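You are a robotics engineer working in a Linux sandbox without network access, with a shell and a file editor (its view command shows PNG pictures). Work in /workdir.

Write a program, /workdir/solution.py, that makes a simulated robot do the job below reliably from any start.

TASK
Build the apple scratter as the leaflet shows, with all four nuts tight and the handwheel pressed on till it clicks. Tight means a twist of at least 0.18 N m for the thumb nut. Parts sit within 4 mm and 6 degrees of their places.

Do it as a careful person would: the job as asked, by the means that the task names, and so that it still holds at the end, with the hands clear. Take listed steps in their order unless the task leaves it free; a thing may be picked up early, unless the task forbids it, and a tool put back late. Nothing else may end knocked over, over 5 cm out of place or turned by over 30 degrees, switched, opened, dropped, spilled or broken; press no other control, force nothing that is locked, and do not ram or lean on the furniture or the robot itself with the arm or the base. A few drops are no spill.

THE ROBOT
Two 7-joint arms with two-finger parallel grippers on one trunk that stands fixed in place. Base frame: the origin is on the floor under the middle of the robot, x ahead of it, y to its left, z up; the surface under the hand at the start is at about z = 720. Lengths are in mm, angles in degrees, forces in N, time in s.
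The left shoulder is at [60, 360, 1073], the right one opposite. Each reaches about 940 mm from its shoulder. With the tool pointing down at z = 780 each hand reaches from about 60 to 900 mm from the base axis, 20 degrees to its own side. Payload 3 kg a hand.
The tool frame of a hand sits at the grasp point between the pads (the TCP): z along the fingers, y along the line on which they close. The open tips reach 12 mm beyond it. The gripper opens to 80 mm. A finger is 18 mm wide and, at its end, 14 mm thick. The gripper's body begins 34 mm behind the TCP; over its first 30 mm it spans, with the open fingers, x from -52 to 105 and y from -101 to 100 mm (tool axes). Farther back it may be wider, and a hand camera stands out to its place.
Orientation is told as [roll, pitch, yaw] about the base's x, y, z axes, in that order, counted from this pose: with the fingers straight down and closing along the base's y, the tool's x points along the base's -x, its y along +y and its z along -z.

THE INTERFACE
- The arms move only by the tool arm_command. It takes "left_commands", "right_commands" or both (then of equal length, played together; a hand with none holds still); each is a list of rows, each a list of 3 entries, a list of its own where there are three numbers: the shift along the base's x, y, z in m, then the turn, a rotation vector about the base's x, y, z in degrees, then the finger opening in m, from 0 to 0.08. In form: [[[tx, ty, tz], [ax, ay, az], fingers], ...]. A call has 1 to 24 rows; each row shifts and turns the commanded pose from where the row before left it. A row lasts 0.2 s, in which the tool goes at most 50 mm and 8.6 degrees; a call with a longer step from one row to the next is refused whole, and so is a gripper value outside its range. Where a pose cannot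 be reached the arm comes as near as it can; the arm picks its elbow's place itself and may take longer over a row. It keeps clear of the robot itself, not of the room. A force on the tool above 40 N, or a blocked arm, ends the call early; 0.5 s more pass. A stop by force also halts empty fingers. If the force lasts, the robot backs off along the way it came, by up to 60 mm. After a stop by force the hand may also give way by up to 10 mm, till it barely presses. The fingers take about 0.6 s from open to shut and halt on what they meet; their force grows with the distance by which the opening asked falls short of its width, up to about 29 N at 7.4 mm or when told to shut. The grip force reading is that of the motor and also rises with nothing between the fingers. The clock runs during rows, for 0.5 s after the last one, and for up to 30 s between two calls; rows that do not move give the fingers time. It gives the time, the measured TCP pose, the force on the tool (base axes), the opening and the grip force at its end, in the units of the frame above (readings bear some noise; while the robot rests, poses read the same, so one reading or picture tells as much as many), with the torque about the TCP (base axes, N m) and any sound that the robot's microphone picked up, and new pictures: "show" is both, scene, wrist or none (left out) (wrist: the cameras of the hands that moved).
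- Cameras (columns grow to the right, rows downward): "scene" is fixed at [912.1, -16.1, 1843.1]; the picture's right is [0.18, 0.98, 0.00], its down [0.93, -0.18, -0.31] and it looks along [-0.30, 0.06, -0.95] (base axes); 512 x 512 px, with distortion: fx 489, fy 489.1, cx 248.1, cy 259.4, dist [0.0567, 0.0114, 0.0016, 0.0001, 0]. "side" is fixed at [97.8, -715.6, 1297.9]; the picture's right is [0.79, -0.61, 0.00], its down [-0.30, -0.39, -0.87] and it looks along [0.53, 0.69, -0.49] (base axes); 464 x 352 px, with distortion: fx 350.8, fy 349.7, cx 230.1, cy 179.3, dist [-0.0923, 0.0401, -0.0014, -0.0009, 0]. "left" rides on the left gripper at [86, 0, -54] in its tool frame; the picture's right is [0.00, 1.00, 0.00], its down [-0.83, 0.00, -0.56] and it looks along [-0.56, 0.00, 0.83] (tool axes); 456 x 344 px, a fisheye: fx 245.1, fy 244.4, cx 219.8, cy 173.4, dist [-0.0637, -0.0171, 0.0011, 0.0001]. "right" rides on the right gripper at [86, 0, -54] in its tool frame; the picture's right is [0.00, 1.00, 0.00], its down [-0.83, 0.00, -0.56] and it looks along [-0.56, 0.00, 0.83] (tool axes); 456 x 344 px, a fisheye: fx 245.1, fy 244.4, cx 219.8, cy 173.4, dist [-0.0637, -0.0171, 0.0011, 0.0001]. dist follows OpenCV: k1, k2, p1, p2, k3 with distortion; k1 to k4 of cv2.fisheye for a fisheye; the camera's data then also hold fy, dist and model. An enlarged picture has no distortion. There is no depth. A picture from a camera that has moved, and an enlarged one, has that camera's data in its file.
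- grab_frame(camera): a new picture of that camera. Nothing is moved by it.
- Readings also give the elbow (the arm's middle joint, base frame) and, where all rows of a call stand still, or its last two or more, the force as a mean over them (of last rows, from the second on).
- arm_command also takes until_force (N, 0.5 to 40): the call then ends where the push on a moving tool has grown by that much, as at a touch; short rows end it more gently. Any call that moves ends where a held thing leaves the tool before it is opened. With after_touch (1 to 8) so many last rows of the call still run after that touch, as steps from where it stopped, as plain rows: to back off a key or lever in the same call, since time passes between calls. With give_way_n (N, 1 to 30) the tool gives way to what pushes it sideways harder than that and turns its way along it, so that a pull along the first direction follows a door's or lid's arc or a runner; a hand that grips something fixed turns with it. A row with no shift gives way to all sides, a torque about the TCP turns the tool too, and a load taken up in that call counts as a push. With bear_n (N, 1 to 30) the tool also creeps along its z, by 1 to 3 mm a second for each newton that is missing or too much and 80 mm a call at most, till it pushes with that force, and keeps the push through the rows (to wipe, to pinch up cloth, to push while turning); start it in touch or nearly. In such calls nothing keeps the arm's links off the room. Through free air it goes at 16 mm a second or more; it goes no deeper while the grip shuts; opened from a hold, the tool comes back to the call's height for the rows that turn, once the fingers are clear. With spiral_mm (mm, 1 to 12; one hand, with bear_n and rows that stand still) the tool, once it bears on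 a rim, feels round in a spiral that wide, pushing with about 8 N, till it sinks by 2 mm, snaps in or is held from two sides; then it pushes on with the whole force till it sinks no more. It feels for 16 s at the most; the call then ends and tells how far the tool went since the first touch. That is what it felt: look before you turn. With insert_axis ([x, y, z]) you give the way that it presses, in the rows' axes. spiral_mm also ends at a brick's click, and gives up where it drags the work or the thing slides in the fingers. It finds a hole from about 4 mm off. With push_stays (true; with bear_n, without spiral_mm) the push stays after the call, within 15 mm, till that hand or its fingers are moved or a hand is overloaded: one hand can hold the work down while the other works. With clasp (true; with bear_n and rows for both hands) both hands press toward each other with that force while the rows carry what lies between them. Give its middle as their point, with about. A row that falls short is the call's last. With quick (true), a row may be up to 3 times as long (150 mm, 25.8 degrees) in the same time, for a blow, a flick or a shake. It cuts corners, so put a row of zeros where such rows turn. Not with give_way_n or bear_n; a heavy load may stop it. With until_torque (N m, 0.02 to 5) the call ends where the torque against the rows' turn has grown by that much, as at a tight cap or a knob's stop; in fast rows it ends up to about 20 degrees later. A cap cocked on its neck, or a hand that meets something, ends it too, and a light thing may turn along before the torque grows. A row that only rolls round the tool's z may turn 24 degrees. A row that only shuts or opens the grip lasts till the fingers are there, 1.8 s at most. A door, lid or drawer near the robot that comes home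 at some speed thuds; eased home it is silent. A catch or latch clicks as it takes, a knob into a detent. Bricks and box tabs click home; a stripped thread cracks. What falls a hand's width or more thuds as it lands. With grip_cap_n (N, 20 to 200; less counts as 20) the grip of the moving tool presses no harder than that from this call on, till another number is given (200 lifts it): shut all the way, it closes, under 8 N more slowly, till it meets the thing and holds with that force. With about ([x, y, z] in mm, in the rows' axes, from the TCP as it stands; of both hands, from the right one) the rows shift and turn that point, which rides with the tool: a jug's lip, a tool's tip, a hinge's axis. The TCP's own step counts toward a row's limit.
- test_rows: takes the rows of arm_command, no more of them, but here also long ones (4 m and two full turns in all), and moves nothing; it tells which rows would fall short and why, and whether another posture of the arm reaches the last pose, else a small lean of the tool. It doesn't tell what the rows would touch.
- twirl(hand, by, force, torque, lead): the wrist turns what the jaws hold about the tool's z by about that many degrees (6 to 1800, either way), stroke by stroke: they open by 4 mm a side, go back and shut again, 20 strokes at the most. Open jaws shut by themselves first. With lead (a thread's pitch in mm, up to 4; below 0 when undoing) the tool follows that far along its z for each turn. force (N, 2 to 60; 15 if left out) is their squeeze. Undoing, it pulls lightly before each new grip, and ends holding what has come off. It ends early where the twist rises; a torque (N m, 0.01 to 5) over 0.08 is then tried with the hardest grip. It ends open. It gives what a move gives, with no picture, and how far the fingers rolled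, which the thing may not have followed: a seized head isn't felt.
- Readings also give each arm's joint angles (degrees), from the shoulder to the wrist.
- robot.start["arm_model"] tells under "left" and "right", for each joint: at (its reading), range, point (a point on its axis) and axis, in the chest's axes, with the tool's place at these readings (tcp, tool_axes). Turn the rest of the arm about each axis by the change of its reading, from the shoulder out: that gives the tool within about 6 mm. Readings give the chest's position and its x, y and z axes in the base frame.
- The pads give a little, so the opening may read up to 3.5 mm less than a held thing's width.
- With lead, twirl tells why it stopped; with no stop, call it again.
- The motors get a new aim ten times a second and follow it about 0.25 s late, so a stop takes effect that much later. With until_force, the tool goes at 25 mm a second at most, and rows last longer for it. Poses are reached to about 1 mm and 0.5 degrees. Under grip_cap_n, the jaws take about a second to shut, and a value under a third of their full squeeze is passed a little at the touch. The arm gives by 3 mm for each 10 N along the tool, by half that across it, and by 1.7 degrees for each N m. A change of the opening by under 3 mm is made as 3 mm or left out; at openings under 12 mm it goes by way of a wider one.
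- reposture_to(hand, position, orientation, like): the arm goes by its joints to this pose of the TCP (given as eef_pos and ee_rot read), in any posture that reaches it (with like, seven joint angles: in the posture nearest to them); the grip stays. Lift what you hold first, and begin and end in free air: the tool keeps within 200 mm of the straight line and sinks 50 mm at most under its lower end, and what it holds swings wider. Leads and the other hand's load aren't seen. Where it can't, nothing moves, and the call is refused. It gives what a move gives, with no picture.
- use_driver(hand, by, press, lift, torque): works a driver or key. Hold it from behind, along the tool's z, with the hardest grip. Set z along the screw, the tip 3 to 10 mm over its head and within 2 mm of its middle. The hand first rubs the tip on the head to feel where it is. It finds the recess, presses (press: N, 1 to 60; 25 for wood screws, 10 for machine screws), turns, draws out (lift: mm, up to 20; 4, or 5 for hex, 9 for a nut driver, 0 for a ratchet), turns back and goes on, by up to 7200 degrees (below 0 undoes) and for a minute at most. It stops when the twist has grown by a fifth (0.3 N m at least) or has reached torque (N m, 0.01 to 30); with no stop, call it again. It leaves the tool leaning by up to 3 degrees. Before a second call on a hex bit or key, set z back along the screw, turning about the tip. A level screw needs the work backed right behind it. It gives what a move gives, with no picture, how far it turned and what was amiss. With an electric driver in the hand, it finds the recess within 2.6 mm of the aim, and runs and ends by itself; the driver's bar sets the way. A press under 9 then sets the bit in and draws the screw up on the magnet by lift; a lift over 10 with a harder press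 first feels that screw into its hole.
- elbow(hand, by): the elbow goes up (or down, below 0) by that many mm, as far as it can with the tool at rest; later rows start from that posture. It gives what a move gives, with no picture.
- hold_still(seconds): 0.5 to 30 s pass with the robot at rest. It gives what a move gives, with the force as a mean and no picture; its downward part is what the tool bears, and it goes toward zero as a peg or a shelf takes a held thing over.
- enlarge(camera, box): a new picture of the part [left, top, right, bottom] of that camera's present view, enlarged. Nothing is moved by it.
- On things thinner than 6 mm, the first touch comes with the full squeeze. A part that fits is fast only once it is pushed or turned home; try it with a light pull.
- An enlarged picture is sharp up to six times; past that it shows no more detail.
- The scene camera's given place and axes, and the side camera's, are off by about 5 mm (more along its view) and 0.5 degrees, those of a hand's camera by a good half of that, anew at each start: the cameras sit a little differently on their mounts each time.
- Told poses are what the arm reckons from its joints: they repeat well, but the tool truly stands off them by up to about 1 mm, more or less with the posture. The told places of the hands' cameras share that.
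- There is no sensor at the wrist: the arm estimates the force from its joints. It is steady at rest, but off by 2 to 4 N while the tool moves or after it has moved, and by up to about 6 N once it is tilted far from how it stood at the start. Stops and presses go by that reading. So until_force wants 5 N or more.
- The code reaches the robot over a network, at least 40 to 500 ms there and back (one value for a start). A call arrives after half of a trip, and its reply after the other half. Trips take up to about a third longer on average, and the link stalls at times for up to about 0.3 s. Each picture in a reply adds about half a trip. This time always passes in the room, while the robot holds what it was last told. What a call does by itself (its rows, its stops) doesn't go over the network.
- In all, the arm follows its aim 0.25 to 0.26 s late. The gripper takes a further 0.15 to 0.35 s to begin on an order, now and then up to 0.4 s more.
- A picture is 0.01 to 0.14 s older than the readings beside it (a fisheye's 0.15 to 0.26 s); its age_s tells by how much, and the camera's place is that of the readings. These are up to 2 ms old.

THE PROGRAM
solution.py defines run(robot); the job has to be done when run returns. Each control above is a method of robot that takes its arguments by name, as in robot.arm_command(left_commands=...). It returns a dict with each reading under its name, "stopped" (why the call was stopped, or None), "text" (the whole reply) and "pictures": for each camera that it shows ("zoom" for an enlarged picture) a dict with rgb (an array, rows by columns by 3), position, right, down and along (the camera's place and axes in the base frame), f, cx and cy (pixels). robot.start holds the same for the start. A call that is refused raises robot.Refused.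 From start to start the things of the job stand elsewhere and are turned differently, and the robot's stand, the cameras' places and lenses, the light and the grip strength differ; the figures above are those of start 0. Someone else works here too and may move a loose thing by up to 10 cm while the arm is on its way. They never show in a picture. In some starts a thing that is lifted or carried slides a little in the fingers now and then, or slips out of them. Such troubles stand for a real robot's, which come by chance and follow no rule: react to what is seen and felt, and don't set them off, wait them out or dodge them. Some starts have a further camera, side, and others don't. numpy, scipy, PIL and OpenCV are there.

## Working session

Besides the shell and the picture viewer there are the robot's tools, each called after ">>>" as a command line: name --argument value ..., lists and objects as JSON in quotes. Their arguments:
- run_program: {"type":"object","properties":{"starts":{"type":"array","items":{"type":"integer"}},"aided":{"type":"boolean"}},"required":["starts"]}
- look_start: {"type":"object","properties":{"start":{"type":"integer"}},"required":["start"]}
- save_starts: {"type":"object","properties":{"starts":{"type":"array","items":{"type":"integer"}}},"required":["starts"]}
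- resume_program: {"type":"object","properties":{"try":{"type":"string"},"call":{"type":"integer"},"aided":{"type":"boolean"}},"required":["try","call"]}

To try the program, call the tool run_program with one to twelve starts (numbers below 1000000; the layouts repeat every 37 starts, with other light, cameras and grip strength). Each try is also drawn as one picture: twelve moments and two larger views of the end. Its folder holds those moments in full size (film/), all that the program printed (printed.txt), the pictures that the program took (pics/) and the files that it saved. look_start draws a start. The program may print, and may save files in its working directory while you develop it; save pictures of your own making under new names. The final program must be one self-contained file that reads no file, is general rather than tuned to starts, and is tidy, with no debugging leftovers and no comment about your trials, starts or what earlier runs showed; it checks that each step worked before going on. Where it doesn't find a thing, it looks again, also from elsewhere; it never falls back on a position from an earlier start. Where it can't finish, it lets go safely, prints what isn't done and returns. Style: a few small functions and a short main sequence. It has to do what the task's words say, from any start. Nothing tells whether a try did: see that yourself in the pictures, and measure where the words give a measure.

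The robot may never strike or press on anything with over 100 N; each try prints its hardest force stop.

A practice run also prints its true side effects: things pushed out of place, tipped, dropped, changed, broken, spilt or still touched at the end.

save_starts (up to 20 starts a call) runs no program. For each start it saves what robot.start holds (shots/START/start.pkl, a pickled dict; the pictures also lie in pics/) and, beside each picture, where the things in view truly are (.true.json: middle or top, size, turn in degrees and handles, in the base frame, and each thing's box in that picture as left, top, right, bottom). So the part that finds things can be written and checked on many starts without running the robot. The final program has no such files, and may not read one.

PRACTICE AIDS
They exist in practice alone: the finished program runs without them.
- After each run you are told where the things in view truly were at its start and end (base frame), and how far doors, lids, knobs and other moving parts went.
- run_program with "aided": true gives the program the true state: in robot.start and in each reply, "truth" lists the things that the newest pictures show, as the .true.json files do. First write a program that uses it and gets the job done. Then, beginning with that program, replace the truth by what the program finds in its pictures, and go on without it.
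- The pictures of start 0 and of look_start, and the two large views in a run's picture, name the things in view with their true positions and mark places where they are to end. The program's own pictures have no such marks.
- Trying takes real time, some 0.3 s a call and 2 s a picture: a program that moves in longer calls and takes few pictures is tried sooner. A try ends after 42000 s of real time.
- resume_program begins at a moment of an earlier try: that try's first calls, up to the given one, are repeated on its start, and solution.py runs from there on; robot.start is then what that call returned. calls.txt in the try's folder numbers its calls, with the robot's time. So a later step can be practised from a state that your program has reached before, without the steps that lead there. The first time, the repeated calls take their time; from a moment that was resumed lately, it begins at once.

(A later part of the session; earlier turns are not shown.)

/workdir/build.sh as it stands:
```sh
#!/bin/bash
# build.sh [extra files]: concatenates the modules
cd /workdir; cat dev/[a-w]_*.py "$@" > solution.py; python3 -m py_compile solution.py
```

View /tmp/a.png

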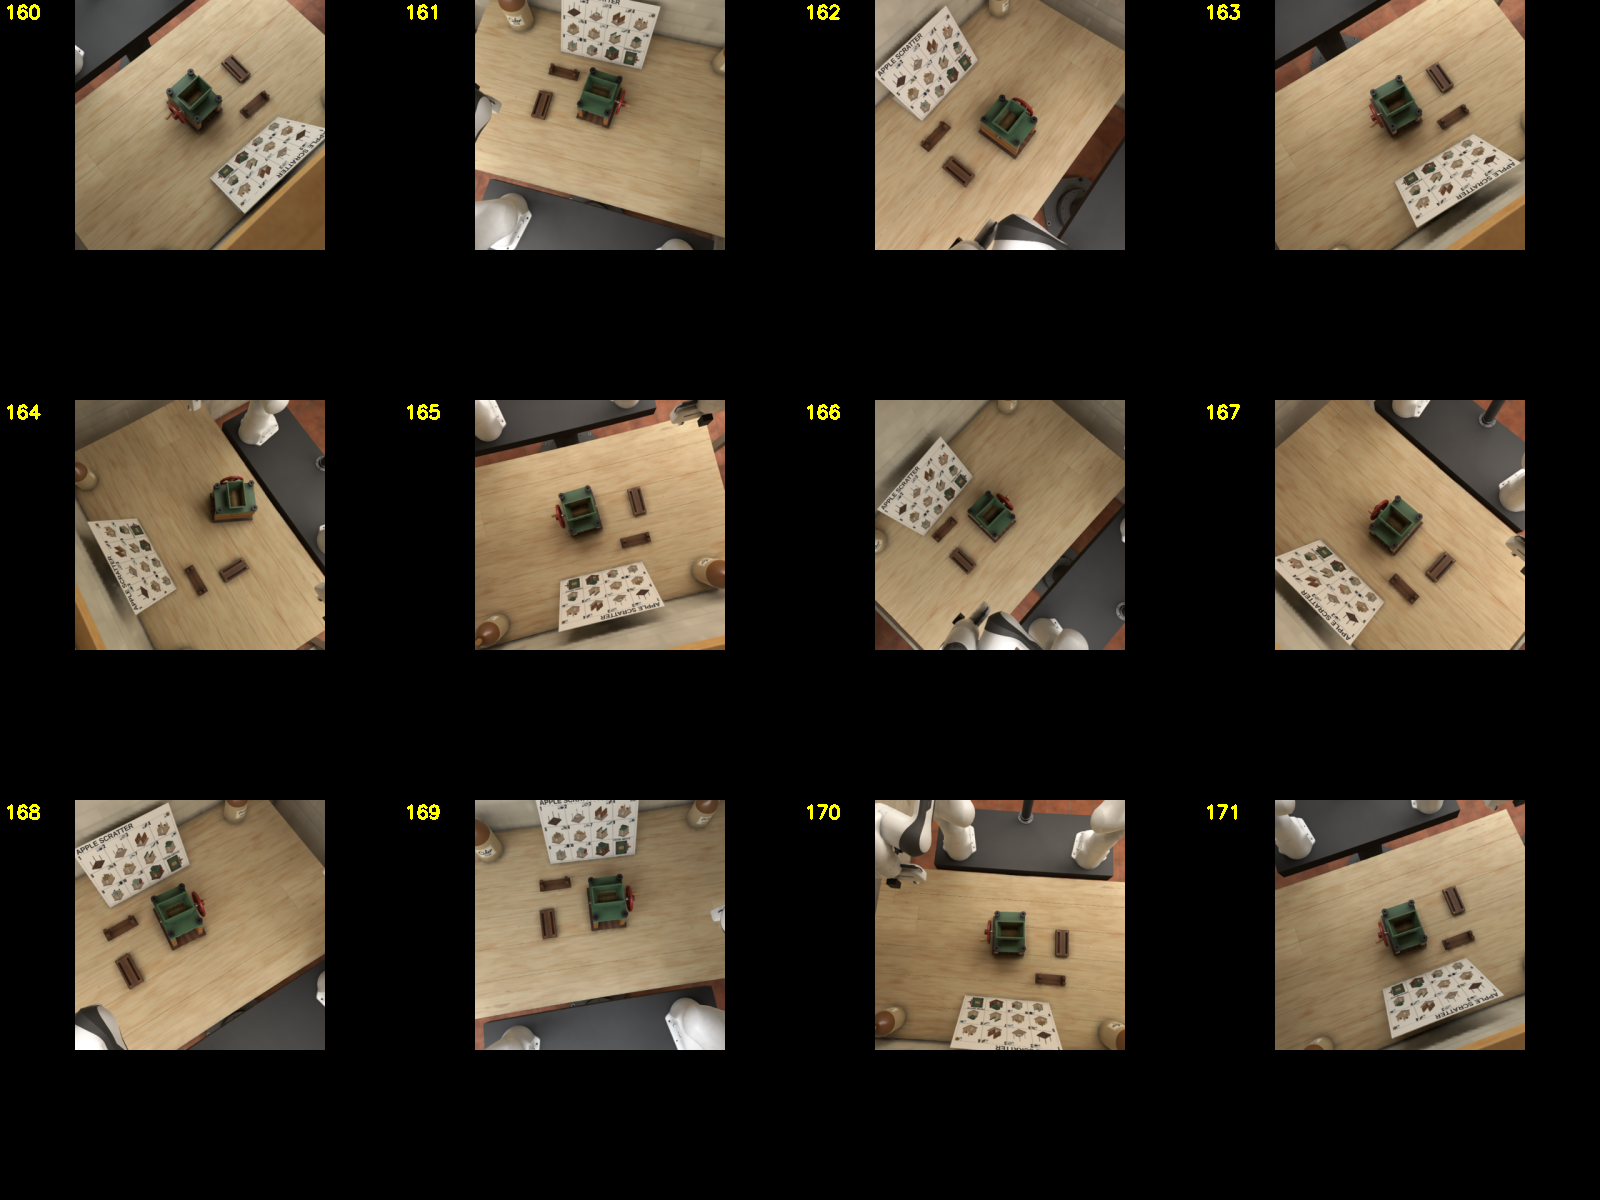

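```bash
cd /workdir; awk -F'[][ ]' '$2>=665 && $2<=724' runs/064_start163/log.txt | grep -v GUESS | cut -c1-330; sed -n '666,679p;717,725p' runs/064_start163/calls.txt | tr '\n' ';'; echo; grep -E "passed its limit" runs/0[3-6]*/log.txt | sed -E 's/STOP.*heard//' | cut -c1-200 | tail -30
```

```text
[665 1614s]    #148 confirm [-0.08  0.1   0.08 -0.01  0.    0.01] m=0.62/0.05 [ 0.74  0.19  0.25 -0.02 -0.13 -0.14] m=0.72/0.47
[665 1614s] DRAG wheel right score 3.8 from (945.8 -245.4 719.9 | -0.0 0.0 150.8) tool (899.1 -274.3 745.4 | 0.0 42.0 -135.0) to (836.2 -355.0 719.9 | -0.0 0.0 150.8)
[673 1653s]    #149 sight [ 1.3   0.24 -0.12 -0.   -0.   -0.13] m=0.78/0.52
[675 1660s]       arm_command in ['drag'] STOP stopped in row 10 (right hand): the force on the tool changed by as much as was asked; the commanded pose now lies on the row's line, as far along as the tool g heard None F [-0.9, -3.2, 1.3] T [-0.15, -0.22, -0.01] at [901.4, -274.1, 747.1]
[676 1664s]       BEAR [864.1, -313.0, 741.1] [0.3, -3.2, 0.6] 
[676 1664s]       arm_command in ['drag'] STOP stopped in row 15 (right hand): the force on the tool passed its limit at 40 N (the readings are from after the stop); the commanded pose is now the measured on heard None F [0.3, -3.2, 0.6] T [0.01, -0.03, 0.05] at [864.1, -313.0, 741.1]
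[678 1666s]    #150 sight [-3.25  5.48  0.   -0.   -0.    3.67] m=0.05/0.11
[678 1666s] TROUBLE in drag the wheel is not where it was
[704 1709s]    #151 fit_scratter [ 0.25  0.13  0.87  0.    0.   -0.12] m=0.63/0.54
[704 1709s]    #152 still_there [-0.25 -0.63 -0.18 -0.   -0.   -0.  ] m=0.76/2.08
[704 1709s]    #153 still_there [-0.03 -0.67 -0.18  0.   -0.   -0.  ] m=0.73/2.16
[704 1709s]    #154 still_there [ 0.4  -0.56 -0.2   0.   -0.    0.  ] m=0.76/1.81
[704 1709s]    #155 still_there [ 0.31 -0.39 -0.24 -0.   -0.   -0.  ] m=0.77/1.30
[716 1734s] BEST wheel (924.1 -272.9 720.7 | 0.0 0.0 149.9) m=0.73/1.91
[716 1734s] FOUND [] built 11 base (667.8 71.3 719.6 | 0.0 0.0 -93.8) nut(729,-134,0) nut(796,-111,0) nut(440,140,135) nut(340,80,0) wheel(924,-273,150) leaflet(950,177,-3) rack(650,309,-0) rack(650,349,-0) cradle(841,274,-91)
[716 1734s] DRAG wheel right score 5.2 from (924.1 -272.9 720.7 | 0.0 0.0 149.9) tool (884.0 -291.9 748.1 | 0.0 15.0 180.0) to (817.8 -301.3 720.7 | 0.0 0.0 149.9)
[719 1770s]    #156 sight [ 0.01 -0.14 -0.77 -0.   -0.    0.16] m=0.75/0.63
[721 1776s]       arm_command in ['drag'] STOP stopped in row 10 (right hand): the force on the tool passed its limit at 40 N (the readings are from after the stop); the commanded pose is now the measured on heard None F [1.3, -2.5, 1.1] T [0.01, -0.01, 0.08] at [883.9, -292.3, 746.1]
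[722 1778s]       BEAR [884.2, -292.0, 746.3] [0.5, -1.0, -0.4] 
[722 1778s]       arm_command in ['drag'] STOP stopped in row 2 (right hand): the force on the tool passed its limit at 40 N (the readings are from after the stop); the commanded pose is now the measured one heard None F [0.5, -1.0, -0.4] T [0.01, 0.02, -0.09] at [884.2, -292.0, 746.3]
[724 1780s]    #157 sight [ 5.16 -4.83 -0.    0.   -0.   -3.52] m=0.09/0.26
[724 1780s] TROUBLE in drag the wheel is not where it was
666 1639.1 s arm_command;667 1640.4 s reposture_to;668 1644.0 s arm_command;669 1645.3 s reposture_to;670 1650.2 s arm_command;671 1651.4 s reposture_to;672 1653.4 s arm_command;673 1653.6 s enlarge;674 1657.1 s arm_command;675 1659.9 s arm_command;676 1663.5 s arm_command;677 1665.8 s arm_command;678 1666.0 s enlarge;679 1668.6 s arm_command;717 1768.1 s arm_command;718 1770.0 s arm_command;719 1770.3 s enlarge;720 1773.8 s arm_command;721 1776.5 s arm_command;722 1777.6 s arm_command;723 1779.9 s arm_command;724 1780.1 s enlarge;725 1782.7 s arm_command;
runs/035_start209/log.txt:[2681 5127s]       arm_command in ['clear_hands', 'put_back']  None F [1.0, -0.2, -1.1] T [-0.14, 0.14, 0.03] at [446.2, 159.1, 805.4]
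runs/035_start210/log.txt:[575 1315s]       arm_command in ['pick', 'descend']  None F [3.8, 2.0, 3.0] T [-0.09, 0.38, -0.1] at [488.2, 114.2, 767.6]
runs/035_start210/log.txt:[793 1805s]       arm_command in ['drag']  None F [2.8, 1.6, 2.0] T [0.07, 0.38, -0.05] at [490.9, 195.3, 770.6]
runs/035_start211/log.txt:[1020 2694s]       arm_command in ['drag']  None F [0.2, 0.1, 0.7] T [-0.12, -0.08, 0.0] at [442.6, 41.7, 732.8]
runs/035_start211/log.txt:[1147 3069s]       arm_command in ['drag']  None F [-1.8, -3.4, 0.9] T [0.11, -0.1, 0.05] at [464.8, 12.5, 733.9]
runs/035_start211/log.txt:[1281 3470s]       arm_command in ['drag']  None F [1.3, -0.7, -1.7] T [0.08, 0.08, -0.07] at [331.0, 87.7, 734.2]
runs/037_start209/log.txt:[38 1394s]       arm_command in ['<module>', 'run']  None F [0.1, 0.3, -0.5] T [-0.01, -0.04, -0.16] at [410.4, 208.8, 754.4]
runs/037_start209/log.txt:[93 1499s]       arm_command in ['<module>', 'run']  None F [0.6, 0.2, 0.5] T [-0.06, 0.03, -0.05] at [496.3, 202.3, 754.6]
runs/049_start137/log.txt:[604 1251s]       arm_command in ['travel', 'must_go']  None F [0.7, -1.2, 2.5] T [0.4, -0.1, -0.05] at [776.8, 158.1, 843.6]
runs/049_start137/log.txt:[604 1251s] TROUBLE in travel the left hand was stopped: stopped in row 4 (left hand): the force on the tool passed its limit at 40 N (the readings are from after the stop); 
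runs/049_start137/log.txt:[634 1313s]       arm_command in ['travel', 'must_go']  None F [-1.0, 0.9, 4.7] T [0.46, -0.12, 0.1] at [776.5, 155.1, 835.5]
runs/049_start137/log.txt:[634 1313s] TROUBLE in travel the left hand was stopped: stopped in row 3 (left hand): the force on the tool passed its limit at 40 N (the readings are from after the stop); 
runs/049_start137/log.txt:[667 1370s]       arm_command in ['travel', 'must_go']  None F [0.8, -1.7, 3.2] T [0.34, -0.05, 0.03] at [775.9, 154.7, 836.0]
runs/049_start137/log.txt:[667 1370s] TROUBLE in travel the left hand was stopped: stopped in row 3 (left hand): the force on the tool passed its limit at 44 N (the readings are from after the stop); 
runs/049_start137/log.txt:[701 1432s]       arm_command in ['travel', 'must_go']  None F [0.0, -0.3, 2.7] T [0.35, 0.02, -0.08] at [778.6, 155.5, 836.1]
runs/049_start137/log.txt:[701 1432s] TROUBLE in travel the left hand was stopped: stopped in row 3 (left hand): the force on the tool passed its limit at 44 N (the readings are from after the stop); 
runs/049_start137/log.txt:[735 1492s]       arm_command in ['travel', 'must_go']  None F [-1.7, 1.5, 4.0] T [0.41, -0.14, -0.25] at [778.8, 155.4, 836.2]
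runs/049_start137/log.txt:[735 1492s] TROUBLE in travel the left hand was stopped: stopped in row 3 (left hand): the force on the tool passed its limit at 45 N (the readings are from after the stop); 
runs/055_start137/log.txt:[16 1112s]       arm_command in ['travel', 'must_go']  None F [0.3, -1.6, -1.2] T [-0.26, 0.42, 0.12] at [844.1, 75.3, 805.0]
runs/055_start137/log.txt:[16 1112s] TROUBLE in travel the left hand was stopped: stopped in row 11 (left hand): the force on the tool passed its limit at 40 N (the readings are from after the stop); 
runs/064_start163/log.txt:[676 1664s]       arm_command in ['drag']  None F [0.3, -3.2, 0.6] T [0.01, -0.03, 0.05] at [864.1, -313.0, 741.1]
runs/064_start163/log.txt:[721 1776s]       arm_command in ['drag']  None F [1.3, -2.5, 1.1] T [0.01, -0.01, 0.08] at [883.9, -292.3, 746.1]
runs/064_start163/log.txt:[722 1778s]       arm_command in ['drag']  None F [0.5, -1.0, -0.4] T [0.01, 0.02, -0.09] at [884.2, -292.0, 746.3]
```

View /workdir/runs/064_start163/film.png

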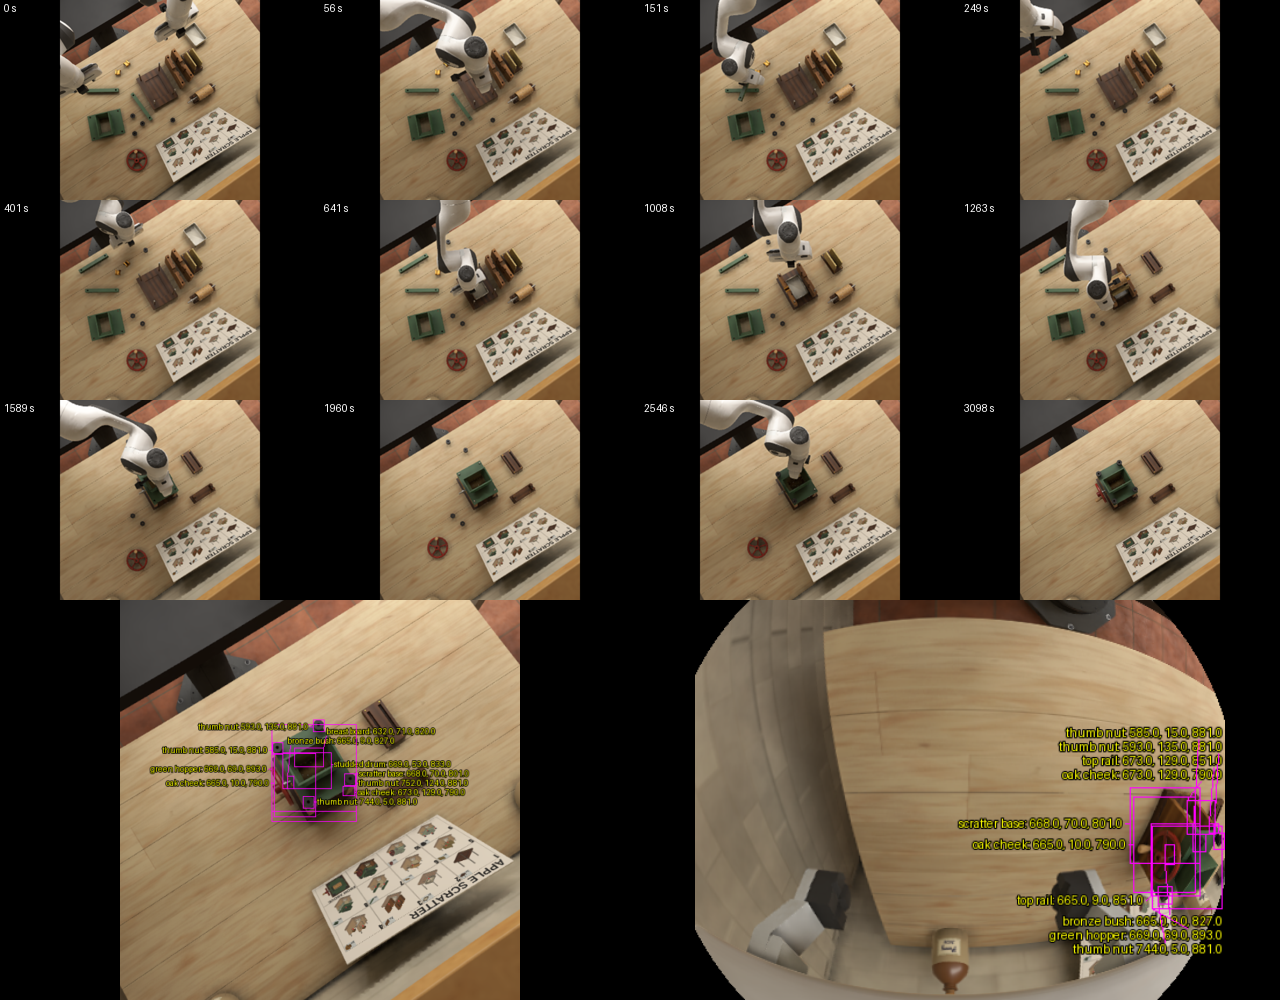

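```bash
cd /workdir; ./build.sh; cmp solution.py /tmp/solution_v12.py && echo clean-v12; diff /tmp/solution_v11.py solution.py; grep -n -E "open\(|pickle|imwrite|truth|print\(" solution.py; head -30 solution.py
```

```text
clean-v12
602a603,606
> def best_views(views, point, others):
>     return sorted(views, key=lambda view: -(trust(view, point[None]) * (0.2 + view.clear(point[None], others)))[0])[:4]
> 
> 
688,690c692,693
<         middle = carry(guess.place @ guess.look.rest, [SHAPES[kind].centre])
<         nearest = sorted(views, key=lambda view: -(trust(view, middle) * (0.2 + view.clear(middle, others)))[0])[:4]
<         item = fit_turned(nearest, kind, guess, others)
---
>         middle = carry(guess.place @ guess.look.rest, SHAPES[kind].centre)
>         item = fit_turned(best_views(views, middle, others), kind, guess, others)
1592a1596,1605
> def fit_scratter(bench, views, start, *stages):
>     item = Item(bench.scratter().members, bench.base @ start, FLAT)
>     views = best_views(views, item.pose[:3, 3], [])
>     for shift, turn, grain in (*stages, (12, 4, 1.5)):
>         search(views, item, [], np.array([shift, shift, 0, 0, 0, turn]), grain)
>     item.guess = item.pose
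>     refine(views, [item], rounds=(2, 1))
>     return item
> 
> 
1594,1603c1607,1612
<     """Measures where the scratter stands now, as it may have been pushed."""
<     near, far = bench.scratter(FLAT), bench.scratter(FLAT)
<     for shift, turn, grain in ((80, 24, 5), (30, 9, 3)):
<         search(views, far, [], np.array([shift, shift, 0, 0, 0, turn]), grain)
<     for item in (near, far):
<         search(views, item, [], np.array([12, 12, 0, 0, 0, 4]), 1.5)
<         item.guess = item.pose
<         refine(views, [item], rounds=(2, 1))
<     best = max(near, far, key=lambda item: item.match)
<     if best.match < 0.9 * SURE:
---
>     """Measures where the scratter stands now. It is sought all round too, as it may have been pushed or moved."""
>     near = fit_scratter(bench, views, pose())
>     starts = itertools.product(range(-80, 81, 40), repeat=2) if near.match < 0.6 else ()
>     others = [fit_scratter(bench, views, pose(*start), (30, 24, 4)) for start in starts]
>     best = max([near] + others, key=lambda item: item.match + 0.03 * (item is near))
>     if best.match < SURE:
1607a1617,1623
> def still_there(part, views, others):
>     """Whether the part's outline lies on the pictures' edges, as far as it is in sight."""
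>     item = single(part.kind, part.pose, FLAT)
>     refine(best_views(views, item.pose[:3, 3], others), [item], others, rounds=(1.5, 1))
>     return item.match > SURE + 0.05 or item.seen < 0.3
> 
> 
1613a1630
>         bench.loose = [part for part in bench.loose if more or still_there(part, views, bench.bodies(but=part))]
2168:            print('Trouble:', trouble)
2178:    print('Not done: ' + ', '.join(STEPS[done:]) if STEPS[done:] else 'The scratter is built.')
"""Builds the apple scratter of the leaflet. Lengths are in mm, angles in degrees, poses are 4 x 4 matrices."""
import collections
import contextlib
import functools
import itertools

import cv2
import numpy as np
from scipy.ndimage import grey_closing, maximum_filter1d
from scipy.spatial import ConvexHull, cKDTree
from scipy.spatial.transform import Rotation

TABLE = 720.0
HANDS = ('left', 'right')
EX, EY, EZ = np.eye(3)


class Trouble(Exception):
    """A step did not work."""


# ---------------------------------------------------------------- poses

def pose(x=0, y=0, z=0, roll=0, pitch=0, yaw=0):
    m = np.eye(4)
    m[:3, :3] = Rotation.from_euler('xyz', [roll, pitch, yaw], degrees=True).as_matrix()
    m[:3, 3] = x, y, z
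    return m
```

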